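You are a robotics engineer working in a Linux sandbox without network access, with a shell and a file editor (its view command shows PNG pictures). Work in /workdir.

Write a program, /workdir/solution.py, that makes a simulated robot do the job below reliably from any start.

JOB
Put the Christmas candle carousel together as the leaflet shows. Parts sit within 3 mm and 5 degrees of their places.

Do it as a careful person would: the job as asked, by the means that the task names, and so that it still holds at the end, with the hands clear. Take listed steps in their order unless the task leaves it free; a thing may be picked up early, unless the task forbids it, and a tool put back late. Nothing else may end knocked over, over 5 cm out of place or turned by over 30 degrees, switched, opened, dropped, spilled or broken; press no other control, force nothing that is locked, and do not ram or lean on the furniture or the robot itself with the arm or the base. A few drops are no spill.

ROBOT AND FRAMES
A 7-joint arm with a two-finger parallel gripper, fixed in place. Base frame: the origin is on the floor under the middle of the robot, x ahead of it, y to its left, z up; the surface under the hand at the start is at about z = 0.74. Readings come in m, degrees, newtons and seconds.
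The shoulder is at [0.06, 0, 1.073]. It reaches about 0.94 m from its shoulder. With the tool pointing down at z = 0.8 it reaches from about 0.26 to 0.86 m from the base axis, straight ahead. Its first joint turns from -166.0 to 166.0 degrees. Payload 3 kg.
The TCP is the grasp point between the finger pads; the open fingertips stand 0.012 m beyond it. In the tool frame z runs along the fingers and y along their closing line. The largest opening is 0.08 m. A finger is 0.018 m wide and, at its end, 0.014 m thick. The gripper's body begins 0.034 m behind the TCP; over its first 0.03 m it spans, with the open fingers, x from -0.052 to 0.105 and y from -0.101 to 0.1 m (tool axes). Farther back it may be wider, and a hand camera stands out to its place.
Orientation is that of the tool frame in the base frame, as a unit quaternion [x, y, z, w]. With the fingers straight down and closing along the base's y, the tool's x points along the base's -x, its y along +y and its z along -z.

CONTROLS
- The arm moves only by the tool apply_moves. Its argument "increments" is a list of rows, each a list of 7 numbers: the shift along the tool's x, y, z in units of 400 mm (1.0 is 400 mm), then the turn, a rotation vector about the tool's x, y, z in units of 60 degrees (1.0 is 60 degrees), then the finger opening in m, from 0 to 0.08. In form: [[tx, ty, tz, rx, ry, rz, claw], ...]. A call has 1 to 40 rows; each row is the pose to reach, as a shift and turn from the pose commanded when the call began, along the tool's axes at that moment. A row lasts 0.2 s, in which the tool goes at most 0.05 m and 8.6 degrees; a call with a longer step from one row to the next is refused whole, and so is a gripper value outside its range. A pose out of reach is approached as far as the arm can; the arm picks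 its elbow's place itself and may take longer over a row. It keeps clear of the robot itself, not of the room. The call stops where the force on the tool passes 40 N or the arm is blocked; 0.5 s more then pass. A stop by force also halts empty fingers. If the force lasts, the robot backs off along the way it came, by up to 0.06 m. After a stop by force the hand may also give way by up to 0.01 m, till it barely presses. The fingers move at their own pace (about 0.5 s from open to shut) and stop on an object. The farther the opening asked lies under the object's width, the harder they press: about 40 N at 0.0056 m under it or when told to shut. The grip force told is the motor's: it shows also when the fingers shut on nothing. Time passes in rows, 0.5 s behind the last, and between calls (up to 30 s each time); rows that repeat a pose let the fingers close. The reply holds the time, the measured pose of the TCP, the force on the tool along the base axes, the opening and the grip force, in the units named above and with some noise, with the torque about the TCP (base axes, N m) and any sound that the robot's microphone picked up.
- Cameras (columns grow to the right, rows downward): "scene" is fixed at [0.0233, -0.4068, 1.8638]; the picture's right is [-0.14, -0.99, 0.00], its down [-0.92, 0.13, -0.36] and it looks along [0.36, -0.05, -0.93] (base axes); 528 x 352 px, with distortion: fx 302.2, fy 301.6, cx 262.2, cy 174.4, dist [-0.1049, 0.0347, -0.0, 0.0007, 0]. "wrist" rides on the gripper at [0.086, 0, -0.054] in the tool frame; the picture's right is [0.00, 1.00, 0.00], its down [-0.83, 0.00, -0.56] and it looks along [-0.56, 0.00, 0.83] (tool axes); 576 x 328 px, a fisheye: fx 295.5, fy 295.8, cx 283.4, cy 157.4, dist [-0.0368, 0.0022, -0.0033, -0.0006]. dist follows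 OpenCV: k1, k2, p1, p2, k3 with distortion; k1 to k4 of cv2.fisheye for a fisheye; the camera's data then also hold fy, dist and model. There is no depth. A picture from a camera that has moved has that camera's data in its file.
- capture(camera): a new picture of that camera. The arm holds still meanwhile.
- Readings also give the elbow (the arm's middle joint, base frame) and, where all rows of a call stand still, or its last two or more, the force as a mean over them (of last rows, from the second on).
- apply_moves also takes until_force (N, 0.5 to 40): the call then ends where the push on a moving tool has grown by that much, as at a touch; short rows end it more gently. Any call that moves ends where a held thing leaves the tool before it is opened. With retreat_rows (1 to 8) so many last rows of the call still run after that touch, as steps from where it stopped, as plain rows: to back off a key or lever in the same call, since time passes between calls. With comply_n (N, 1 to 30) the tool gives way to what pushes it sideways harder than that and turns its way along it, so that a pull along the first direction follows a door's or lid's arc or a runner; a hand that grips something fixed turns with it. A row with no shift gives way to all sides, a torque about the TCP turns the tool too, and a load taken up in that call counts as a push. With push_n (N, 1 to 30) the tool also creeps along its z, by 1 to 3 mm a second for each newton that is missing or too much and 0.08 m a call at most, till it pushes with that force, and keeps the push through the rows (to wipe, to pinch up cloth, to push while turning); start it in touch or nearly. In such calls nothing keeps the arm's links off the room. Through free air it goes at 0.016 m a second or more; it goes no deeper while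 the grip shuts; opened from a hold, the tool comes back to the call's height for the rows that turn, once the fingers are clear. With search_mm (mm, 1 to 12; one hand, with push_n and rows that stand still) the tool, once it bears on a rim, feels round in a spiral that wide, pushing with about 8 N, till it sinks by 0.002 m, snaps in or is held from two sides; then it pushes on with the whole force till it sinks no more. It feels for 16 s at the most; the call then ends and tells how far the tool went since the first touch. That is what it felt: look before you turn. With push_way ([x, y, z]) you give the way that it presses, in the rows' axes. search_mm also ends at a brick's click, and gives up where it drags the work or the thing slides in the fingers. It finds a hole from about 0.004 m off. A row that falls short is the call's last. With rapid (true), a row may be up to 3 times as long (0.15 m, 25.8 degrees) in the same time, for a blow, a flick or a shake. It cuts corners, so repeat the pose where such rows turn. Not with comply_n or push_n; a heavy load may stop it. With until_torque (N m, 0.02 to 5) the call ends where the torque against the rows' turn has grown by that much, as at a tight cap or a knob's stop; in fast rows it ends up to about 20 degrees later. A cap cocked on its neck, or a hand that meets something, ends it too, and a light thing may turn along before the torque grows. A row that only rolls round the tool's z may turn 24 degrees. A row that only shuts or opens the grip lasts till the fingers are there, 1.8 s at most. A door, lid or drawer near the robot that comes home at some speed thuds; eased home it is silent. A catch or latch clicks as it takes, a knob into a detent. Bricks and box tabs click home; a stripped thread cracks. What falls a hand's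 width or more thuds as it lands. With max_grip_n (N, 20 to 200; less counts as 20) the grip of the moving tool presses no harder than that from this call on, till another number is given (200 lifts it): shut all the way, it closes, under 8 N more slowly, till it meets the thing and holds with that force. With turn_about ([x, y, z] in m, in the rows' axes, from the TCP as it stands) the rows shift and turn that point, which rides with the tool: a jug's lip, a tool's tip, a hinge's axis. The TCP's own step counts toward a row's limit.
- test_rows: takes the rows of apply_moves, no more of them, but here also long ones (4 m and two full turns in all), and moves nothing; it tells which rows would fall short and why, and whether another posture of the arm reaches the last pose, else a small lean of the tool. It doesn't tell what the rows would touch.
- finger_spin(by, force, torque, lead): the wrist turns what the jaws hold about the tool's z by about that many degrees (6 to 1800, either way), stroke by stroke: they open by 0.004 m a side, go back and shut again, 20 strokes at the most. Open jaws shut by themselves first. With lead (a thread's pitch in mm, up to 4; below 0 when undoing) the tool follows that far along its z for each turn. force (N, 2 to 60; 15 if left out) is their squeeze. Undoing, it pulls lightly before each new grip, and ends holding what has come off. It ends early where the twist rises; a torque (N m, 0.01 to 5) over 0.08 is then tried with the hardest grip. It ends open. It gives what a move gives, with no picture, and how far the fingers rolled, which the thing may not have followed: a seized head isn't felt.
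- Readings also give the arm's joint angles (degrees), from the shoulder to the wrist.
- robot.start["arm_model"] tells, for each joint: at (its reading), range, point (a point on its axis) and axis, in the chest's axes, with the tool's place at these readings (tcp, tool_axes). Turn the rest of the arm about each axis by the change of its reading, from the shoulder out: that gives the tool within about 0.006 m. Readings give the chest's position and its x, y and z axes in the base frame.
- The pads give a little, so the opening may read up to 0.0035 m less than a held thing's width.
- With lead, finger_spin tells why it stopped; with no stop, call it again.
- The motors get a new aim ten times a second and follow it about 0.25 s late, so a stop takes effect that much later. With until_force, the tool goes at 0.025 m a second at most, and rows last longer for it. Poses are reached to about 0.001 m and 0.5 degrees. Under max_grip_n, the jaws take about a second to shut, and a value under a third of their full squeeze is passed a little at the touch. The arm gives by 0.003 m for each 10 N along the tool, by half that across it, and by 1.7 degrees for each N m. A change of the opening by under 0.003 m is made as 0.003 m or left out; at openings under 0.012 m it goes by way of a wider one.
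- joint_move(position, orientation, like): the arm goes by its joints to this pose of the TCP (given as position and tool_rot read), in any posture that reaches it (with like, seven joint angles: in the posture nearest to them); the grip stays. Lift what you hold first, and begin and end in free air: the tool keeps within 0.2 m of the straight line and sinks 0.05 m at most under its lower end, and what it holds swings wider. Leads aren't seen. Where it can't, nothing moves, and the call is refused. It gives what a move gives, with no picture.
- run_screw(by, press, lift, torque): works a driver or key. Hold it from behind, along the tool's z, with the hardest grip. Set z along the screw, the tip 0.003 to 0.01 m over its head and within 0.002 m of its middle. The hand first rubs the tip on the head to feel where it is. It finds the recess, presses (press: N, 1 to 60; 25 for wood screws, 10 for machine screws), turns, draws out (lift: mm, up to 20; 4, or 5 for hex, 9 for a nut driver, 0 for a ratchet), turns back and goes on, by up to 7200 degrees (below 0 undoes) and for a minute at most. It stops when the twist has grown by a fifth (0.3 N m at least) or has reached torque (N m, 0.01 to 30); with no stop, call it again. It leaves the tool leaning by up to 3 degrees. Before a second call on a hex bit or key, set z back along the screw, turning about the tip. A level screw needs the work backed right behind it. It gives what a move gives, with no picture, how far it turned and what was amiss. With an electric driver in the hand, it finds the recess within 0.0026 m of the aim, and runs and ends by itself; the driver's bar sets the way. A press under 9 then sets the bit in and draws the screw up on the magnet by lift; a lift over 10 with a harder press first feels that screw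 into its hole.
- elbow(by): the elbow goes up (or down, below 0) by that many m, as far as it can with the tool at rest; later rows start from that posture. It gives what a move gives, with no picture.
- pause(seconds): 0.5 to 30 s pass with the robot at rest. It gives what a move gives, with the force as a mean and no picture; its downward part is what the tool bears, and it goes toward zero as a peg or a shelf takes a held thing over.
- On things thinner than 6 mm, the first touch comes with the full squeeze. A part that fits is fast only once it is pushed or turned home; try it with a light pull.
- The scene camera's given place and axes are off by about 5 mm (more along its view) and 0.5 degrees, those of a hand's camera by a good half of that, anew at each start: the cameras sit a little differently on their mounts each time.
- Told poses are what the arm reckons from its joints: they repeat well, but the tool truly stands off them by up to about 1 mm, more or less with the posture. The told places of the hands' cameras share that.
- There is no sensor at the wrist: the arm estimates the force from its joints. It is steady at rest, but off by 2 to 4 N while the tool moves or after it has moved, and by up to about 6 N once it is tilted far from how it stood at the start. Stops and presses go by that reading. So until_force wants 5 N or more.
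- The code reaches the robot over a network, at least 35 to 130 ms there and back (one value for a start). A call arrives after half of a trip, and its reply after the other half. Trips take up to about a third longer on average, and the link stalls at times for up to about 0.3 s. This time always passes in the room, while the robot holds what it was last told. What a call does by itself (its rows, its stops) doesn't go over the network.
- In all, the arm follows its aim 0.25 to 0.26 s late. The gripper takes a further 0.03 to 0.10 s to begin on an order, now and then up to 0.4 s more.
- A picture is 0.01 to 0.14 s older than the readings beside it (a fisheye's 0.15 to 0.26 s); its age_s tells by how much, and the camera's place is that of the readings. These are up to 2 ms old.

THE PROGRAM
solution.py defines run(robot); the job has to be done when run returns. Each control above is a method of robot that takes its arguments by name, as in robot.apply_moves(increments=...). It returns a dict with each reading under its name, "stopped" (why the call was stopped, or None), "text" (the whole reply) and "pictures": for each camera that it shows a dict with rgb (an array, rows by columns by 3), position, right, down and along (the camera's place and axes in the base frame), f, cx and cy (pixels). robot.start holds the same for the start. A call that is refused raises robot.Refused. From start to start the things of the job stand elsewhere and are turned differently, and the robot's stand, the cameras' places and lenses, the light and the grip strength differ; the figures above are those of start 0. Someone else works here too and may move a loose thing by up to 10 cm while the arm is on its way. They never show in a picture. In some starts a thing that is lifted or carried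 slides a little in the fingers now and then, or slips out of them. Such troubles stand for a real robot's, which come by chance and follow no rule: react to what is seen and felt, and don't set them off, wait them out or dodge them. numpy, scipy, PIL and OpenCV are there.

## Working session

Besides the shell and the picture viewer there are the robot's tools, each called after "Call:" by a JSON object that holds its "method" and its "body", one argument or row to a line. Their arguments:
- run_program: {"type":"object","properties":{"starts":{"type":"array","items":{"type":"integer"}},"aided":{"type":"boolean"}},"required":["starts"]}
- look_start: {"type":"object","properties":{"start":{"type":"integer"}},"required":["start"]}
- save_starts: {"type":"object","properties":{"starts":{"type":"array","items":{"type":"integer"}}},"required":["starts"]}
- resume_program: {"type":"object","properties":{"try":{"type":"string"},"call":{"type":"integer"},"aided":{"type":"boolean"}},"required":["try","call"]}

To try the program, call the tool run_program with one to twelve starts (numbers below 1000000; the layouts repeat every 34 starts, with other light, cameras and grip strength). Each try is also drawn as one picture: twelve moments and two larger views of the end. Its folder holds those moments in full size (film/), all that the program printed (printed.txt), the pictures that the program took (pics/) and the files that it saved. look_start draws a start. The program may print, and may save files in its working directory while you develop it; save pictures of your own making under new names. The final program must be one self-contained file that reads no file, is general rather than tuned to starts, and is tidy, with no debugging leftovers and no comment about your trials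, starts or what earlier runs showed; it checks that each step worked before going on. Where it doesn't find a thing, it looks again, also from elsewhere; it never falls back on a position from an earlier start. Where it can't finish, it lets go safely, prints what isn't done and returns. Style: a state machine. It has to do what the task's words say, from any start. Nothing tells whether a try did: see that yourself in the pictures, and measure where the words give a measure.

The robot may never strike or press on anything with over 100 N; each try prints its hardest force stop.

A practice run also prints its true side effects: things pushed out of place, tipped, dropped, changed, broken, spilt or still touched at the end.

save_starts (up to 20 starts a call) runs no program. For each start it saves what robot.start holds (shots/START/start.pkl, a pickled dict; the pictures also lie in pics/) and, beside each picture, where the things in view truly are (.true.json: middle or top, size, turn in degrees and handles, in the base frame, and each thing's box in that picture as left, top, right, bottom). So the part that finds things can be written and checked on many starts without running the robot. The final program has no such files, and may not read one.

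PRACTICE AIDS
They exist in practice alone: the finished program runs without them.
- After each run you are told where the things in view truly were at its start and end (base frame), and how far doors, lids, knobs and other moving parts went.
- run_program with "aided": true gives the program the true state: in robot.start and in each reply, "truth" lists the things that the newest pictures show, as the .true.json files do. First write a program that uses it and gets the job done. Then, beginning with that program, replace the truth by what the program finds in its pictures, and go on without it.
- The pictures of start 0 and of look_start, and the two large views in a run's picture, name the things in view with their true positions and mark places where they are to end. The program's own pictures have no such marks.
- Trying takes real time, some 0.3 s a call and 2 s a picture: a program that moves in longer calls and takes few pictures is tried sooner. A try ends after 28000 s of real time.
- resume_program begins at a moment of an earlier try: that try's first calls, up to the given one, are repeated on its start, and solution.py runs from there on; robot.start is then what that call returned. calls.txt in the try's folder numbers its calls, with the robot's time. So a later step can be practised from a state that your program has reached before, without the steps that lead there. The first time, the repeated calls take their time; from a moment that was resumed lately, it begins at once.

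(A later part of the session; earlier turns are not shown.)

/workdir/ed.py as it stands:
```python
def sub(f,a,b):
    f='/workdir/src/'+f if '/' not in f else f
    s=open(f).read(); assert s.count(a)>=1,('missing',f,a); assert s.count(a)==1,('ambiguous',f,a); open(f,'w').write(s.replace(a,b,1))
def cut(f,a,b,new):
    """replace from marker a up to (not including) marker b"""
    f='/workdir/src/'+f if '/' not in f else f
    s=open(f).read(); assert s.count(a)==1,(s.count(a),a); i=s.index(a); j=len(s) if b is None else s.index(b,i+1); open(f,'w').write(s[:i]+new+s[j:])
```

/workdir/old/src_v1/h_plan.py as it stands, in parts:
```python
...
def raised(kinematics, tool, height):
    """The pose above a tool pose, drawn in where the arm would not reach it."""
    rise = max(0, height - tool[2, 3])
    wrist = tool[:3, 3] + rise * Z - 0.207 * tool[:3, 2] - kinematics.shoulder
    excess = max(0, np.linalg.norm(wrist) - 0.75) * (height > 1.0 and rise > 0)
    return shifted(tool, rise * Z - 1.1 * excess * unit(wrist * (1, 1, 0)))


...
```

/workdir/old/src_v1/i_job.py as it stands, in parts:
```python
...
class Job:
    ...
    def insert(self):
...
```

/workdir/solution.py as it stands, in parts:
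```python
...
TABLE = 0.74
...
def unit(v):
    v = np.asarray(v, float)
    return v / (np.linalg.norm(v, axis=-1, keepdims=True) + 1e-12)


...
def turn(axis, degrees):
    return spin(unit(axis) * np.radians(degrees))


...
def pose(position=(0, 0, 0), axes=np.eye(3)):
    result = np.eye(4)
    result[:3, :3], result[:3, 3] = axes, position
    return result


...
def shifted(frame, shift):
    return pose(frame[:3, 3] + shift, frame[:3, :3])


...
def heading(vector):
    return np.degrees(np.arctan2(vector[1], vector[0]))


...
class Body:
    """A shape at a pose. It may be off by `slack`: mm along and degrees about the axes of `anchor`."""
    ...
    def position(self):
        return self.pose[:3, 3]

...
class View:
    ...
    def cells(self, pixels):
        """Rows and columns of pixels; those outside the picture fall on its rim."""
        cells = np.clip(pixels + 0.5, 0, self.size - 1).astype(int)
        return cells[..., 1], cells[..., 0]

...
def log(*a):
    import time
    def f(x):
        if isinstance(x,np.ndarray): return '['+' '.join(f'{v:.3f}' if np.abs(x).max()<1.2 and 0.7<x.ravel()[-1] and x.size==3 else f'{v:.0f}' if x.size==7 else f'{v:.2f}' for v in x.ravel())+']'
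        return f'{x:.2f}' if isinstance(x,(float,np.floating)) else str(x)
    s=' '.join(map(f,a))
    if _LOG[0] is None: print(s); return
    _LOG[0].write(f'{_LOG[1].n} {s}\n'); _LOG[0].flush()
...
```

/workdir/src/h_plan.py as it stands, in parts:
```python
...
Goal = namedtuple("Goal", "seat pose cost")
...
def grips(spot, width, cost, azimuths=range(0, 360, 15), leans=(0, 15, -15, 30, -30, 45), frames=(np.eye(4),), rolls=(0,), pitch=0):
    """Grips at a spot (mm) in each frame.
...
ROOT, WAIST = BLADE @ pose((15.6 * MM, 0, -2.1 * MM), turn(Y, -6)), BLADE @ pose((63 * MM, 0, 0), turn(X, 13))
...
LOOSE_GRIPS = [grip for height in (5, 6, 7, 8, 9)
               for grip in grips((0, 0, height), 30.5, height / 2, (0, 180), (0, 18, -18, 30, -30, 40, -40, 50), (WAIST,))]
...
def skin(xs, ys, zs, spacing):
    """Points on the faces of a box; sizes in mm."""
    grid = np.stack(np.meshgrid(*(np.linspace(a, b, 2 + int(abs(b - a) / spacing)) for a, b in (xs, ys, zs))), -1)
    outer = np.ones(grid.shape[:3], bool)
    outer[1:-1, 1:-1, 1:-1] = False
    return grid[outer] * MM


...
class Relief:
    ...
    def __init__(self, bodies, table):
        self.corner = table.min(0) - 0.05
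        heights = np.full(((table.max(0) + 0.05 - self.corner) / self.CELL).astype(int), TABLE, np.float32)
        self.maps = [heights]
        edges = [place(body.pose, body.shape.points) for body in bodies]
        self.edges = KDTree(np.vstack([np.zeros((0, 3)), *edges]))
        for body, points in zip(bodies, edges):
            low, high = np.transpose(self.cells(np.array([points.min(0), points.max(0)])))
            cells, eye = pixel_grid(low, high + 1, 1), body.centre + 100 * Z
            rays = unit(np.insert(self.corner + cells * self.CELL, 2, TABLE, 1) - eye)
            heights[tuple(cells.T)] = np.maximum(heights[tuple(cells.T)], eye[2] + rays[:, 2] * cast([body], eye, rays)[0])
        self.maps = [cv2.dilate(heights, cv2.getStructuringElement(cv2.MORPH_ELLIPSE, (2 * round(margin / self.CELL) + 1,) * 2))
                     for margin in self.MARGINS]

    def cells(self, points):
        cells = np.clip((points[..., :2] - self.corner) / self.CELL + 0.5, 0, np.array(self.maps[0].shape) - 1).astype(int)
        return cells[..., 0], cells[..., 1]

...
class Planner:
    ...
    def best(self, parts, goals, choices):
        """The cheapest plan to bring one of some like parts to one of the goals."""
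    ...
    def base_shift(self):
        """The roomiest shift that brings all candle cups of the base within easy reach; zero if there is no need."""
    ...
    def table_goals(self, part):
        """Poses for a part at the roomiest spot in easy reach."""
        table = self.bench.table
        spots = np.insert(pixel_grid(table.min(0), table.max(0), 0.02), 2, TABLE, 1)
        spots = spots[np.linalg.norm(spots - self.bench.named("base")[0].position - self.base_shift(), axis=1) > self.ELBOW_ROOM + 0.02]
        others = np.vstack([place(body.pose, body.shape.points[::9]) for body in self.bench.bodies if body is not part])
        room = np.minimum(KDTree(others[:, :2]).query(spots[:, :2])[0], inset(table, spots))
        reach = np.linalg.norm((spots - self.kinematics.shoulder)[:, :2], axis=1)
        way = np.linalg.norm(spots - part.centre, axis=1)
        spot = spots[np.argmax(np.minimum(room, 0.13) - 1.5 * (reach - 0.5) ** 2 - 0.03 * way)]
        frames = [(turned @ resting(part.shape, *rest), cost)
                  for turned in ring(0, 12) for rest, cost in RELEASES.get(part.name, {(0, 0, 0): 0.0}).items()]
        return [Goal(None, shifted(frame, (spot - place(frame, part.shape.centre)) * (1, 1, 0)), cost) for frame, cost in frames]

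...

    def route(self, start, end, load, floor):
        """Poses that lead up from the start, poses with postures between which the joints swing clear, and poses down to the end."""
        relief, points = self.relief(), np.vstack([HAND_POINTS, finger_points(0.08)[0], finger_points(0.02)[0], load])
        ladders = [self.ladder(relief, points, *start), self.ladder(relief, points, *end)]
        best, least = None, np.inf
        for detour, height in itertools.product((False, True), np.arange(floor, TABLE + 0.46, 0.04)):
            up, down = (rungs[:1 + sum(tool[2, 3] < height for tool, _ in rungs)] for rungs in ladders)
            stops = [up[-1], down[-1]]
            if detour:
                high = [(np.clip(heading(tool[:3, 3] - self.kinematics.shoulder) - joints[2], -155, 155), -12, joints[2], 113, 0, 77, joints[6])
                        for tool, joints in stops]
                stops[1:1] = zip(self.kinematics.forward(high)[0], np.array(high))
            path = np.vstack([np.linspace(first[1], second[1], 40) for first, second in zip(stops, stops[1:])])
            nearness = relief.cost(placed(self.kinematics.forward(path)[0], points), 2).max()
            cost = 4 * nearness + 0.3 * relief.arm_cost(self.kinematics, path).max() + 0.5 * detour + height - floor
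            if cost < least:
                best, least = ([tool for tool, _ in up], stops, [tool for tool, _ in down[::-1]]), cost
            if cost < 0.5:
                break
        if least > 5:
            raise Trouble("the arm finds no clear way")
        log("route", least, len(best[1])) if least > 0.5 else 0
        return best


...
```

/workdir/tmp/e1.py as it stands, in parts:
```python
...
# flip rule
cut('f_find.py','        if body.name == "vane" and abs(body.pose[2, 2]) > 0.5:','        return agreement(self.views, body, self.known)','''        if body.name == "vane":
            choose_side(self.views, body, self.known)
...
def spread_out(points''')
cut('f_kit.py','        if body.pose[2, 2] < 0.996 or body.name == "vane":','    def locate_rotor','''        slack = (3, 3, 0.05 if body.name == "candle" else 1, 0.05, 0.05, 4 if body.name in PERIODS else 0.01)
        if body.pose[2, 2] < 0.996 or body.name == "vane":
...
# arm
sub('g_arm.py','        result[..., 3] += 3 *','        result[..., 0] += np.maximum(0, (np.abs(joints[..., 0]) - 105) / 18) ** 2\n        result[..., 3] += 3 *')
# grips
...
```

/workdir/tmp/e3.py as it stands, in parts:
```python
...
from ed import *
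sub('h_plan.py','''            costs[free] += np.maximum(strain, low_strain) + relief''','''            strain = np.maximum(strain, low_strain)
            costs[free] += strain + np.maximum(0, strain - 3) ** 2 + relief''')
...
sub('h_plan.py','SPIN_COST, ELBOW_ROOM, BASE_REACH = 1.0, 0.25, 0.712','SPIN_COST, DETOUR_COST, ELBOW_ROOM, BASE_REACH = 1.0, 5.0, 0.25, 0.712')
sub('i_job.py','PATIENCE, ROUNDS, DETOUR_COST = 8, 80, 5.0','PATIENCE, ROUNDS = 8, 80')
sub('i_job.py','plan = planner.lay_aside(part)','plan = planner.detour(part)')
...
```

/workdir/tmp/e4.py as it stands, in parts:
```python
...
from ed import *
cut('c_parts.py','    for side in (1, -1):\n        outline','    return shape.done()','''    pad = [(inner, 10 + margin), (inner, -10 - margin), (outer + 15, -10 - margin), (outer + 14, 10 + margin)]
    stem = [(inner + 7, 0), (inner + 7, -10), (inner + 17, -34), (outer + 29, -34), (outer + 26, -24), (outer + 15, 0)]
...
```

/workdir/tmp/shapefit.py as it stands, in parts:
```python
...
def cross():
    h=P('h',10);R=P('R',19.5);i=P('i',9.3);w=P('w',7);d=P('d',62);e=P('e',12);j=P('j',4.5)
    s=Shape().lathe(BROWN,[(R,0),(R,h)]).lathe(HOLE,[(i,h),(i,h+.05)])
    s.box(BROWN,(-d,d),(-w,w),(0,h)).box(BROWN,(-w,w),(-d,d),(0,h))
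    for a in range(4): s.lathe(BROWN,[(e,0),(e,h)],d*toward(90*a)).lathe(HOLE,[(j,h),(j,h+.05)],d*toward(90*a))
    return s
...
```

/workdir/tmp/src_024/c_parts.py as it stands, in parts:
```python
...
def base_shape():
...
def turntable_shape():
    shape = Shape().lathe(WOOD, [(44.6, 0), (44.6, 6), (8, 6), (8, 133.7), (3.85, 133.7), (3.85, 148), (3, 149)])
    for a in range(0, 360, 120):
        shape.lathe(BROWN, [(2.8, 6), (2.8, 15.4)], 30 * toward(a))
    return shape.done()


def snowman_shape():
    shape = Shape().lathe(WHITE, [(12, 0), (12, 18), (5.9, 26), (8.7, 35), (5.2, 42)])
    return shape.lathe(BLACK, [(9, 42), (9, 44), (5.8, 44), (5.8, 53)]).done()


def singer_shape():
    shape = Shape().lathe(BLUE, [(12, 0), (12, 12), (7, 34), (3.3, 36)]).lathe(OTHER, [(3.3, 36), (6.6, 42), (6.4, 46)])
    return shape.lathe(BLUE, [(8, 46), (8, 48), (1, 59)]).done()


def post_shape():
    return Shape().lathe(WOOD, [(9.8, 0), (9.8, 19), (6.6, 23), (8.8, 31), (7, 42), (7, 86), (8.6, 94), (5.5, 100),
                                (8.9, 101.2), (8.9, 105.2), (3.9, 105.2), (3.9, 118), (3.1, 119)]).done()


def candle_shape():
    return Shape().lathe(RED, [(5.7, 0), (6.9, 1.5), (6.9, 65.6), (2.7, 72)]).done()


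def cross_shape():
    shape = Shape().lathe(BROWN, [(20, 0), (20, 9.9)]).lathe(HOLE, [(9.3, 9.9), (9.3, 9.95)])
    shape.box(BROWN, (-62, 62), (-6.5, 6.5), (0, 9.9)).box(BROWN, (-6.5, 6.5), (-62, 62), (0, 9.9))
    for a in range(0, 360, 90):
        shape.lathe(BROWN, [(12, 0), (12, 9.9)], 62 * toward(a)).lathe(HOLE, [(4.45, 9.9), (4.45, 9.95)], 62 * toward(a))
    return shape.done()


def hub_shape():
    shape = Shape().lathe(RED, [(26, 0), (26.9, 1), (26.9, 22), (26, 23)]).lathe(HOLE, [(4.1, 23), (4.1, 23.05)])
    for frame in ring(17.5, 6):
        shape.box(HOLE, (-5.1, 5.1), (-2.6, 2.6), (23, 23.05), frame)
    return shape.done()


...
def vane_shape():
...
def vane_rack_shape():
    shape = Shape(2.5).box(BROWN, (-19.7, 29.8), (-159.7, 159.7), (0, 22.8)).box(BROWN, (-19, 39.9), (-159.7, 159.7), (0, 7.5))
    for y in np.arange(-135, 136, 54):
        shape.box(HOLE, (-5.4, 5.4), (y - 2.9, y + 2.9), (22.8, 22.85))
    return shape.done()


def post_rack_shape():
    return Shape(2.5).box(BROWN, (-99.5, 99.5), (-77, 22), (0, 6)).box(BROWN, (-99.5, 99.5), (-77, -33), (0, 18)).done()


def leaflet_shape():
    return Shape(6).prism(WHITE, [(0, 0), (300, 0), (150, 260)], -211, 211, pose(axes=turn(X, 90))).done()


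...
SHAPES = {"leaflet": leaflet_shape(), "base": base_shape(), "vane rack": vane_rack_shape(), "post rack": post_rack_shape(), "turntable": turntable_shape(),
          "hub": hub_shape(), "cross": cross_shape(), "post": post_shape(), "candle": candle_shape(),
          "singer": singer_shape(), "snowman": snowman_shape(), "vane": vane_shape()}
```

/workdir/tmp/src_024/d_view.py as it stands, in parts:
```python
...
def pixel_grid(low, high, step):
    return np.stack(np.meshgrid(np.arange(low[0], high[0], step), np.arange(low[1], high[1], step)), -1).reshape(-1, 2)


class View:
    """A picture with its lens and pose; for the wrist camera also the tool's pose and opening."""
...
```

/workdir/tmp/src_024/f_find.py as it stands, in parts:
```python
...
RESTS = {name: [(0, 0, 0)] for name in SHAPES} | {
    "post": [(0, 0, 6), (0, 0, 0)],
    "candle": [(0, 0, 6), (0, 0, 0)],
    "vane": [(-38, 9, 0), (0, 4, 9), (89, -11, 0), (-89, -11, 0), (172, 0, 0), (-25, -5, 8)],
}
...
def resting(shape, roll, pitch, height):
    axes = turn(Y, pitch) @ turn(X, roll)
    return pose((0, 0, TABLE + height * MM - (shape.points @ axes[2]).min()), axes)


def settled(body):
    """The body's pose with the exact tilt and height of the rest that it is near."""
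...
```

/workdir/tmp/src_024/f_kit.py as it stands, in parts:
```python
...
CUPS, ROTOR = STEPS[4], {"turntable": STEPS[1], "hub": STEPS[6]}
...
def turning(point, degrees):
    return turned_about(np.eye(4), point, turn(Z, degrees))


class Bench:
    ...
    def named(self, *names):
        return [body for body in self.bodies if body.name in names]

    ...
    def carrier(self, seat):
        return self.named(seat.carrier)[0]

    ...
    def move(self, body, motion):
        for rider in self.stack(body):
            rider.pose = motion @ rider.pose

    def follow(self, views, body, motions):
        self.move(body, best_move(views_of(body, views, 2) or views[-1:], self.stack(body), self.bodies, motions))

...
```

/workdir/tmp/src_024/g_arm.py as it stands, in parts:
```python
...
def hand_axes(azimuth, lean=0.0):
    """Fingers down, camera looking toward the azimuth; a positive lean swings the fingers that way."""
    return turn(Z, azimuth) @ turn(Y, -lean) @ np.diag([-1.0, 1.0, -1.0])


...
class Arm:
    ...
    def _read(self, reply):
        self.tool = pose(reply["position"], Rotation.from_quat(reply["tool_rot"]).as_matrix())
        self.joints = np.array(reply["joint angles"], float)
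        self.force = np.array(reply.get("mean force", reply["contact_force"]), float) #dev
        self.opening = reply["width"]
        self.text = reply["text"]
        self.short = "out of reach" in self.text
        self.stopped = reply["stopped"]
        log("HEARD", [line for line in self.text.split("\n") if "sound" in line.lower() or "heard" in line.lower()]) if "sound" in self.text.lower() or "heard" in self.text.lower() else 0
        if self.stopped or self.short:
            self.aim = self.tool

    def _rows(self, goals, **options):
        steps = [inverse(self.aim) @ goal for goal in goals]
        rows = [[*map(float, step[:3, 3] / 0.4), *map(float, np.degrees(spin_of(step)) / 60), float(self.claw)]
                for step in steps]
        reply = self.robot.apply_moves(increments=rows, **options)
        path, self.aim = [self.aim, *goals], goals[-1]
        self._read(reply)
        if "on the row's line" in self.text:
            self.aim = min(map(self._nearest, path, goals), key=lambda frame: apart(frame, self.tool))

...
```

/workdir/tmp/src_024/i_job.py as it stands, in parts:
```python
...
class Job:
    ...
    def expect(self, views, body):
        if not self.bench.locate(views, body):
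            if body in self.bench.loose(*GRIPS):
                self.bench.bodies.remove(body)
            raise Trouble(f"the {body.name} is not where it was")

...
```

```bash
cd /workdir && python3 - <<'E'
from ed import *
sub('g_arm.py','''        self.text = reply["text"]
        self.short = "out of reach" in self.text
''','''        self.text = reply["text"] #dev
        self.short = "out of reach" in reply["text"]
''')
sub('g_arm.py','''if "on the row's line" in self.text:''','''if "on the row's line" in reply["text"]:''')
sub('h_plan.py','''        heights = np.full(((table.max(0) + 0.05 - self.corner) / self.CELL).astype(int), TABLE, np.float32)
        self.maps = [heights]
''','''        self.size = ((table.max(0) + 0.05 - self.corner) / self.CELL).astype(int)
        heights = np.full(self.size, TABLE, np.float32)
''')
sub('h_plan.py','np.array(self.maps[0].shape) - 1','self.size - 1')
E
cp solution.py tmp/sol_024.py; python3 build.py final; cp solution.py tmp/fin.py; cp tmp/sol_024.py solution.py; awk 'length>136{print NR": "$0}' tmp/fin.py; awk 'length>120' tmp/fin.py | wc -l; python3 -m pyflakes tmp/fin.py 2>&1 | head -3; which ruff black
```

```text
1959 lines
346: SHAPES = {"leaflet": leaflet_shape(), "base": base_shape(), "vane rack": vane_rack_shape(), "post rack": post_rack_shape(), "turntable": turntable_shape(),
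403:         costs = [np.sum(((tone - mean) / spread) ** 2, -1) + 2 * np.log(spread).sum() for mean, spread in zip(PAINT_MEAN[:HOLE], PAINT_SPREAD)]
726:         rim = [(0, 0), (0, -1), (0, 1)] + [(0, y) for y in np.linspace(-0.9, 0.9, 12)] + list(itertools.product(np.linspace(0.02, 0.1, 6), (-1, 1)))
1237:     return grips((-rise, 0, height), width, 1, (0,), (35, 45, 55, 70, 90)) + grips((rise, 0, height), width, 1, (180,), (-55, -65, -90, -110))
1267:     + grips((0, 0, 10.7), 9.6, 1.5, (0, 180), (0,), [pose((0, 0, -13 * MM), turn(X, roll) @ turn(Z, 90)) for roll in (90, -90)], (11, -11)),
1289: FINGER_POINTS = np.vstack([skin((-9, 9), (0, 14), (-10, 12), 6), skin((-10, 10), (6, 20), (-20, -14), 7), skin((-10, 10), (10, 27), (-34, -25), 7)])
1445:         shifts = [(excess + 0.012 * np.sign(excess)) * (unit(inward) + side * np.cross(Z, unit(inward))) for side in (0, 0.25, -0.25, 0.5, -0.5)]
1455:         return [Goal(seat, carrier.pose @ seat.frame @ turned, cost) for seat in seats for turned, cost in zip(turns, costs - costs.min())]
1522:             tools = np.array([pose(tool[:3, 3] + 0.04 * Z + shift * aside, spin(share * upright) @ tool[:3, :3]) for shift, share in easings])
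1542:                 high = [(np.clip(heading(tool[:3, 3] - self.kinematics.shoulder) - joints[2], -155, 155), -12, joints[2], 113, 0, 77, joints[6])
1614:         view = View(picture, self.arm.tool @ self.mount, self.arm.tool, self.arm.opening, 1.5 if self.bench.bodies else 4, self.bench.table)
1773:                 body.expect(pose((*body.position[:2], 0), turn(Z, heading(body.pose[:3, 0]))) @ resting(body.shape, *RESTS[body.name][0]),
1872:             self.arm.move(shifted(goal, max(0, self.arm.aim[2, 3] - goal[2, 3]) * Z), goal, step=0.01, degrees=4, rest=1, until_force=12)
71
python3.13: No module named pyflakeswhich: no ruff in (/usr/local/sbin:/usr/local/bin:/usr/sbin:/usr/bin:/sbin:/bin)
which: no black in (/usr/local/sbin:/usr/local/bin:/usr/sbin:/usr/bin:/sbin:/bin)
```

```bash
cd /workdir; grep -c "self.size" src/h_plan.py; grep -h END tmp/t7a.txt tmp/t7b.txt | tr '\n' ';'; tail -n 3 tmp/t7a.txt tmp/t7b.txt | cut -c1-150; pgrep -f t7.py; awk 'length>130 && length<=136{print NR": "$0}' tmp/fin.py
```

```text
3
END 0 20;END 2 20;END 4 20;END 6 20;END 8 20;END 10 20;END 12 20;END 14 20;END 16 20;END 18 20;END 20 20;END 1 20;END 3 20;END 5 20;END 7 20;END 9 20;END 11 20;END 13 20;END 15 20;END 17 20;END 19 20;END 21 20;==> tmp/t7a.txt <==
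    j=Job(R); j.bench.bodies=[Body(n,SHAPES[n],p) for n,p in pickle.load(open(f'tmp/world11_{s}.pkl','rb'))]; j.bench.table=table_top(runviews(11,s)[1
                                                                         ~~~~^^^^^^^^^^^^^^^^^^^^^^^^^^^^^
FileNotFoundError: [Errno 2] No such file or directory: 'tmp/world11_22.pkl'

==> tmp/t7b.txt <==
    j=Job(R); j.bench.bodies=[Body(n,SHAPES[n],p) for n,p in pickle.load(open(f'tmp/world11_{s}.pkl','rb'))]; j.bench.table=table_top(runviews(11,s)[1
                                                                         ~~~~^^^^^^^^^^^^^^^^^^^^^^^^^^^^^
FileNotFoundError: [Errno 2] No such file or directory: 'tmp/world11_23.pkl'
704:     """A vane looks much the same from both sides. Lying flat it stands on its tab if there is room; on its edge it shows the tab."""
727:         inner, outer = (np.array([(up + gap) * turn(Y, -60)[:, 0] + y * (0.211 - gap) * Y for up, y in rim]) for gap in (0.008, -0.012))
979:         self.follow(views, body, [turning(body.position, degrees) for degrees in sorted(range(-period // 2, period // 2, 6), key=abs)])
1010:                     body = Body(name, SHAPES[name], self.carrier(seat).pose @ seat.frame, (1, 1, 3, 2, 2, 15 if name in ROTOR else 2))
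1186:         length, sag = np.abs((joints - self.joints) / (50, 60, 60, 80, 120, 90, 200)).max(), heights[[0, -1]].min() - heights.min()
1223: def grips(spot, width, cost, azimuths=range(0, 360, 15), leans=(0, 15, -15, 30, -30, 45), frames=(np.eye(4),), rolls=(0,), pitch=0):
1265:     + grips((0, 0, 14.4), 39.9, 1, (90, 270), (0,), (ROOT,)) + grips((0, 0, 16.9), 39.9, 2, (90, 270), (20, -20, 38, -38), (ROOT,))
1461:         spots = spots[np.linalg.norm(spots - self.bench.named("base")[0].position - self.base_shift(), axis=1) > self.ELBOW_ROOM + 0.02]
1483:             yield self.best([part], [Goal(None, shifted(settled(part), 0.07 * unit(part.pose[:3, 0] * (1, 1, 0))), 0.0)], LOOSE_GRIPS)
1516:         """Poses with postures that lead up from a tool pose: straight up or, where that strains the arm, toward its middle reach."""
1534:         """Poses that lead up from the start, poses with postures between which the joints swing clear, and poses down to the end."""
1626:             axes = hand_axes(bearing + yaw, -20 if yaw else np.clip(np.degrees(np.arctan2(distance - radius, height)) - 29, -22, 15))
1669:         """Finds how the part lies in the fingers now. One view tells little of a slim part's depth, so a slide has to be plain."""
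1834:         self.arm.move(shifted(self.arm.aim, (self.plan.goal - self.plan.part.pose)[:3, 3] * (1, 1, 0)), step=0.006, until_force=10)
```

```bash
cd /workdir && cat > tmp/wrap1.py <<'E'
import sys; sys.path.insert(0,'/workdir')
from ed import *
cut('c_parts.py','SHAPES = {"leaflet"',None,'''SHAPES = {"leaflet": leaflet_shape(), "base": base_shape(), "vane rack": vane_rack_shape(), "post rack": post_rack_shape(),
          "turntable": turntable_shape(), "hub": hub_shape(), "cross": cross_shape(), "post": post_shape(),
          "candle": candle_shape(), "singer": singer_shape(), "snowman": snowman_shape(), "vane": vane_shape()}


''')
sub('d_view.py',' + 2 * np.log(spread).sum() for mean',' + 2 * np.log(spread).sum()\n                 for mean')
sub('f_find.py','''"""A vane looks much the same from both sides. Lying flat it stands on its tab if there is room; on its edge it shows the tab."""''',
 '''"""A vane's sides look alike. Lying flat it stands on its tab if there is room; on its edge it shows the tab."""''')
sub('f_find.py','''np.linspace(-0.9, 0.9, 12)] + list(itertools.product(np.linspace(0.02, 0.1, 6), (-1, 1)))''','''np.linspace(-0.9, 0.9, 12)]
        rim += itertools.product(np.linspace(0.02, 0.1, 6), (-1, 1))''')
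sub('f_find.py',''' for up, y in rim]) for gap''',''' for up, y in rim])
                        for gap''')
sub('f_kit.py','''        self.follow(views, body, [turning(body.position, degrees) for degrees in sorted(range(-period // 2, period // 2, 6), key=abs)])
''','''        turns = sorted(range(-period // 2, period // 2, 6), key=abs)
        self.follow(views, body, [turning(body.position, degrees) for degrees in turns])
''')
sub('f_kit.py','''                    body = Body(name, SHAPES[name], self.carrier(seat).pose @ seat.frame, (1, 1, 3, 2, 2, 15 if name in ROTOR else 2))
''','''                    slack = (1, 1, 3, 2, 2, 15 if name in ROTOR else 2)
                    body = Body(name, SHAPES[name], self.carrier(seat).pose @ seat.frame, slack)
''')
sub('g_arm.py','''        length, sag = np.abs((joints - self.joints) / (50, 60, 60, 80, 120, 90, 200)).max(), heights[[0, -1]].min() - heights.min()
''','''        length = np.abs((joints - self.joints) / (50, 60, 60, 80, 120, 90, 200)).max()
        sag = heights[[0, -1]].min() - heights.min()
''')
f='h_plan.py'
sub(f,'leans=(0, 15, -15, 30, -30, 45), frames=','leans=(0, 15, -15, 30, -30, 45),\n          frames=')
sub(f,'''    return grips((-rise, 0, height), width, 1, (0,), (35, 45, 55, 70, 90)) + grips((rise, 0, height), width, 1, (180,), (-55, -65, -90, -110))
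''','''    return (grips((-rise, 0, height), width, 1, (0,), (35, 45, 55, 70, 90))
            + grips((rise, 0, height), width, 1, (180,), (-55, -65, -90, -110)))
''')
sub(f,'''(0,), (ROOT,)) + grips((0, 0, 16.9)''','''(0,), (ROOT,))
    + grips((0, 0, 16.9)''')
sub(f,'''9.6, 1.5, (0, 180), (0,), [pose(''','''9.6, 1.5, (0, 180), (0,),
            [pose(''')
sub(f,'''(-20, -14), 7), skin((-10, 10), (10, 27)''','''(-20, -14), 7),
                           skin((-10, 10), (10, 27)''')
sub(f,'''side * np.cross(Z, unit(inward))) for side''','''side * np.cross(Z, unit(inward)))
                  for side''')
sub(f,'''@ turned, cost) for seat in seats for turned''','''@ turned, cost)
                for seat in seats for turned''')
sub(f,'''        table = self.bench.table
        spots = np.insert(pixel_grid(table.min(0), table.max(0), 0.02), 2, TABLE, 1)
        spots = spots[np.linalg.norm(spots - self.bench.named("base")[0].position - self.base_shift(), axis=1) > self.ELBOW_ROOM + 0.02]
''','''        table, site = self.bench.table, self.bench.named("base")[0].position + self.base_shift()
        spots = np.insert(pixel_grid(table.min(0), table.max(0), 0.02), 2, TABLE, 1)
        spots = spots[np.linalg.norm(spots - site, axis=1) > self.ELBOW_ROOM + 0.02]
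''')
sub(f,'''            yield self.best([part], [Goal(None, shifted(settled(part), 0.07 * unit(part.pose[:3, 0] * (1, 1, 0))), 0.0)], LOOSE_GRIPS)
''','''            drawn = shifted(settled(part), 0.07 * unit(part.pose[:3, 0] * (1, 1, 0)))
            yield self.best([part], [Goal(None, drawn, 0.0)], LOOSE_GRIPS)
''')
sub(f,'''"""Poses with postures that lead up from a tool pose: straight up or, where that strains the arm, toward its middle reach."""''',
'''"""Poses with postures that lead straight up from a tool pose or, if that strains the arm, toward its middle reach."""''')
sub(f,'''@ tool[:3, :3]) for shift, share in easings])''','''@ tool[:3, :3])
                              for shift, share in easings])''')
sub(f,'''"""Poses that lead up from the start, poses with postures between which the joints swing clear, and poses down to the end."""''',
'''"""Poses up from the start, poses with postures between which the joints swing clear, and poses down to the end."""''')
sub(f,'''                high = [(np.clip(heading(tool[:3, 3] - self.kinematics.shoulder) - joints[2], -155, 155), -12, joints[2], 113, 0, 77, joints[6])
                        for tool, joints in stops]
''','''                high = [self.raised(*stop) for stop in stops]
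''')
sub(f,'''    def route(self, start''','''    def raised(self, tool, joints):
        """A posture with the hand drawn in and high above the table, at the bearing of a tool pose."""
        bearing = heading(tool[:3, 3] - self.kinematics.shoulder)
        return np.clip(bearing - joints[2], -155, 155), -12, joints[2], 113, 0, 77, joints[6]

    def route(self, start''')
f='i_job.py'
sub(f,'''        view = View(picture, self.arm.tool @ self.mount, self.arm.tool, self.arm.opening, 1.5 if self.bench.bodies else 4, self.bench.table)
''','''        margin = 1.5 if self.bench.bodies else 4
        view = View(picture, self.arm.tool @ self.mount, self.arm.tool, self.arm.opening, margin, self.bench.table)
''')
sub(f,'''            axes = hand_axes(bearing + yaw, -20 if yaw else np.clip(np.degrees(np.arctan2(distance - radius, height)) - 29, -22, 15))
''','''            lean = -20 if yaw else np.clip(np.degrees(np.arctan2(distance - radius, height)) - 29, -22, 15)
            axes = hand_axes(bearing + yaw, lean)
''')
sub(f,'''"""Finds how the part lies in the fingers now. One view tells little of a slim part's depth, so a slide has to be plain."""''',
'''"""Finds how the part lies in the fingers now. One view tells little of depth, so a slide has to be plain."""''')
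sub(f,'''                body.expect(pose((*body.position[:2], 0), turn(Z, heading(body.pose[:3, 0]))) @ resting(body.shape, *RESTS[body.name][0]),
                            (5, 5, 0.01, 0.01, 0.01, 8))
''','''                spot = pose((*body.position[:2], 0), turn(Z, heading(body.pose[:3, 0])))
                body.expect(spot @ resting(body.shape, *RESTS[body.name][0]), (5, 5, 0.01, 0.01, 0.01, 8))
''')
sub(f,'''        self.arm.move(shifted(self.arm.aim, (self.plan.goal - self.plan.part.pose)[:3, 3] * (1, 1, 0)), step=0.006, until_force=10)
''','''        way = (self.plan.goal - self.plan.part.pose)[:3, 3] * (1, 1, 0)
        self.arm.move(shifted(self.arm.aim, way), step=0.006, until_force=10)
''')
sub(f,'''            self.arm.move(shifted(goal, max(0, self.arm.aim[2, 3] - goal[2, 3]) * Z), goal, step=0.01, degrees=4, rest=1, until_force=12)
''','''            above = shifted(goal, max(0, self.arm.aim[2, 3] - goal[2, 3]) * Z)
            self.arm.move(above, goal, step=0.01, degrees=4, rest=1, until_force=12)
''')
E
python3 tmp/wrap1.py && python3 build.py final && awk 'length>130' solution.py | wc -l && python3 build.py
for s in 22 23 24 26 27 29 30 31 32; do echo "23 $s" > tmp/w_$s.txt; done
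export OMP_NUM_THREADS=1 OPENBLAS_NUM_THREADS=1; timeout 560 python3 tmp/t7.py $(seq 22 2 33) > tmp/t7c.txt 2>&1 & timeout 560 python3 tmp/t7.py $(seq 23 2 33) > tmp/t7d.txt 2>&1; wait; grep -h END tmp/t7c.txt tmp/t7d.txt | tr '\n' ';'; echo; cat tmp/t7[a-d].txt | awk '/PLAN/{c=$0; sub(/.*\] /,"",c); split($0,a,"] "); split(a[2],b," "); if(b[1]>7) hi=hi" "$2":"b[1]b[2]; if(b[2]=="TABLE")t++} /^route/{if($2>2.5) hi=hi" route:"$2} /END/{printf "%s t%d%s; ", $2,t,hi; t=0; hi=""}'
```

```text
1982 lines
0
2075 lines
END 22 20;END 24 20;END 26 20;END 28 20;END 30 20;END 32 20;END 23 20;END 25 20;END 27 20;END 29 20;END 31 20;END 33 20;
0 t1 vane:7.11seat; 2 t4; 4 t4; 6 t1; 8 t0; 10 t3; 12 t2 post:8.53TABLE; 14 t1 vane:7.44seat; 16 t2 vane:13.82TABLE vane:24.06TABLE; 18 t2; 20 t5 post:8.57TABLE; 1 t1; 3 t3; 5 t2; 7 t2 singer:7.07TABLE; 9 t2 vane:7.89TABLE vane:24.40TABLE; 11 t1; 13 t2; 15 t2; 17 t2; 19 t1 vane:7.07TABLE; 21 t4 vane:7.33TABLE; 22 t2; 24 t3; 26 t4 post:8.55TABLE; 28 t2; 30 t1; 32 t2; 23 t0; 25 t3 vane:14.09TABLE; 27 t2; 29 t3 vane:7.65TABLE; 31 t2; 33 t6 post:8.54TABLE post:8.75TABLE; 
```

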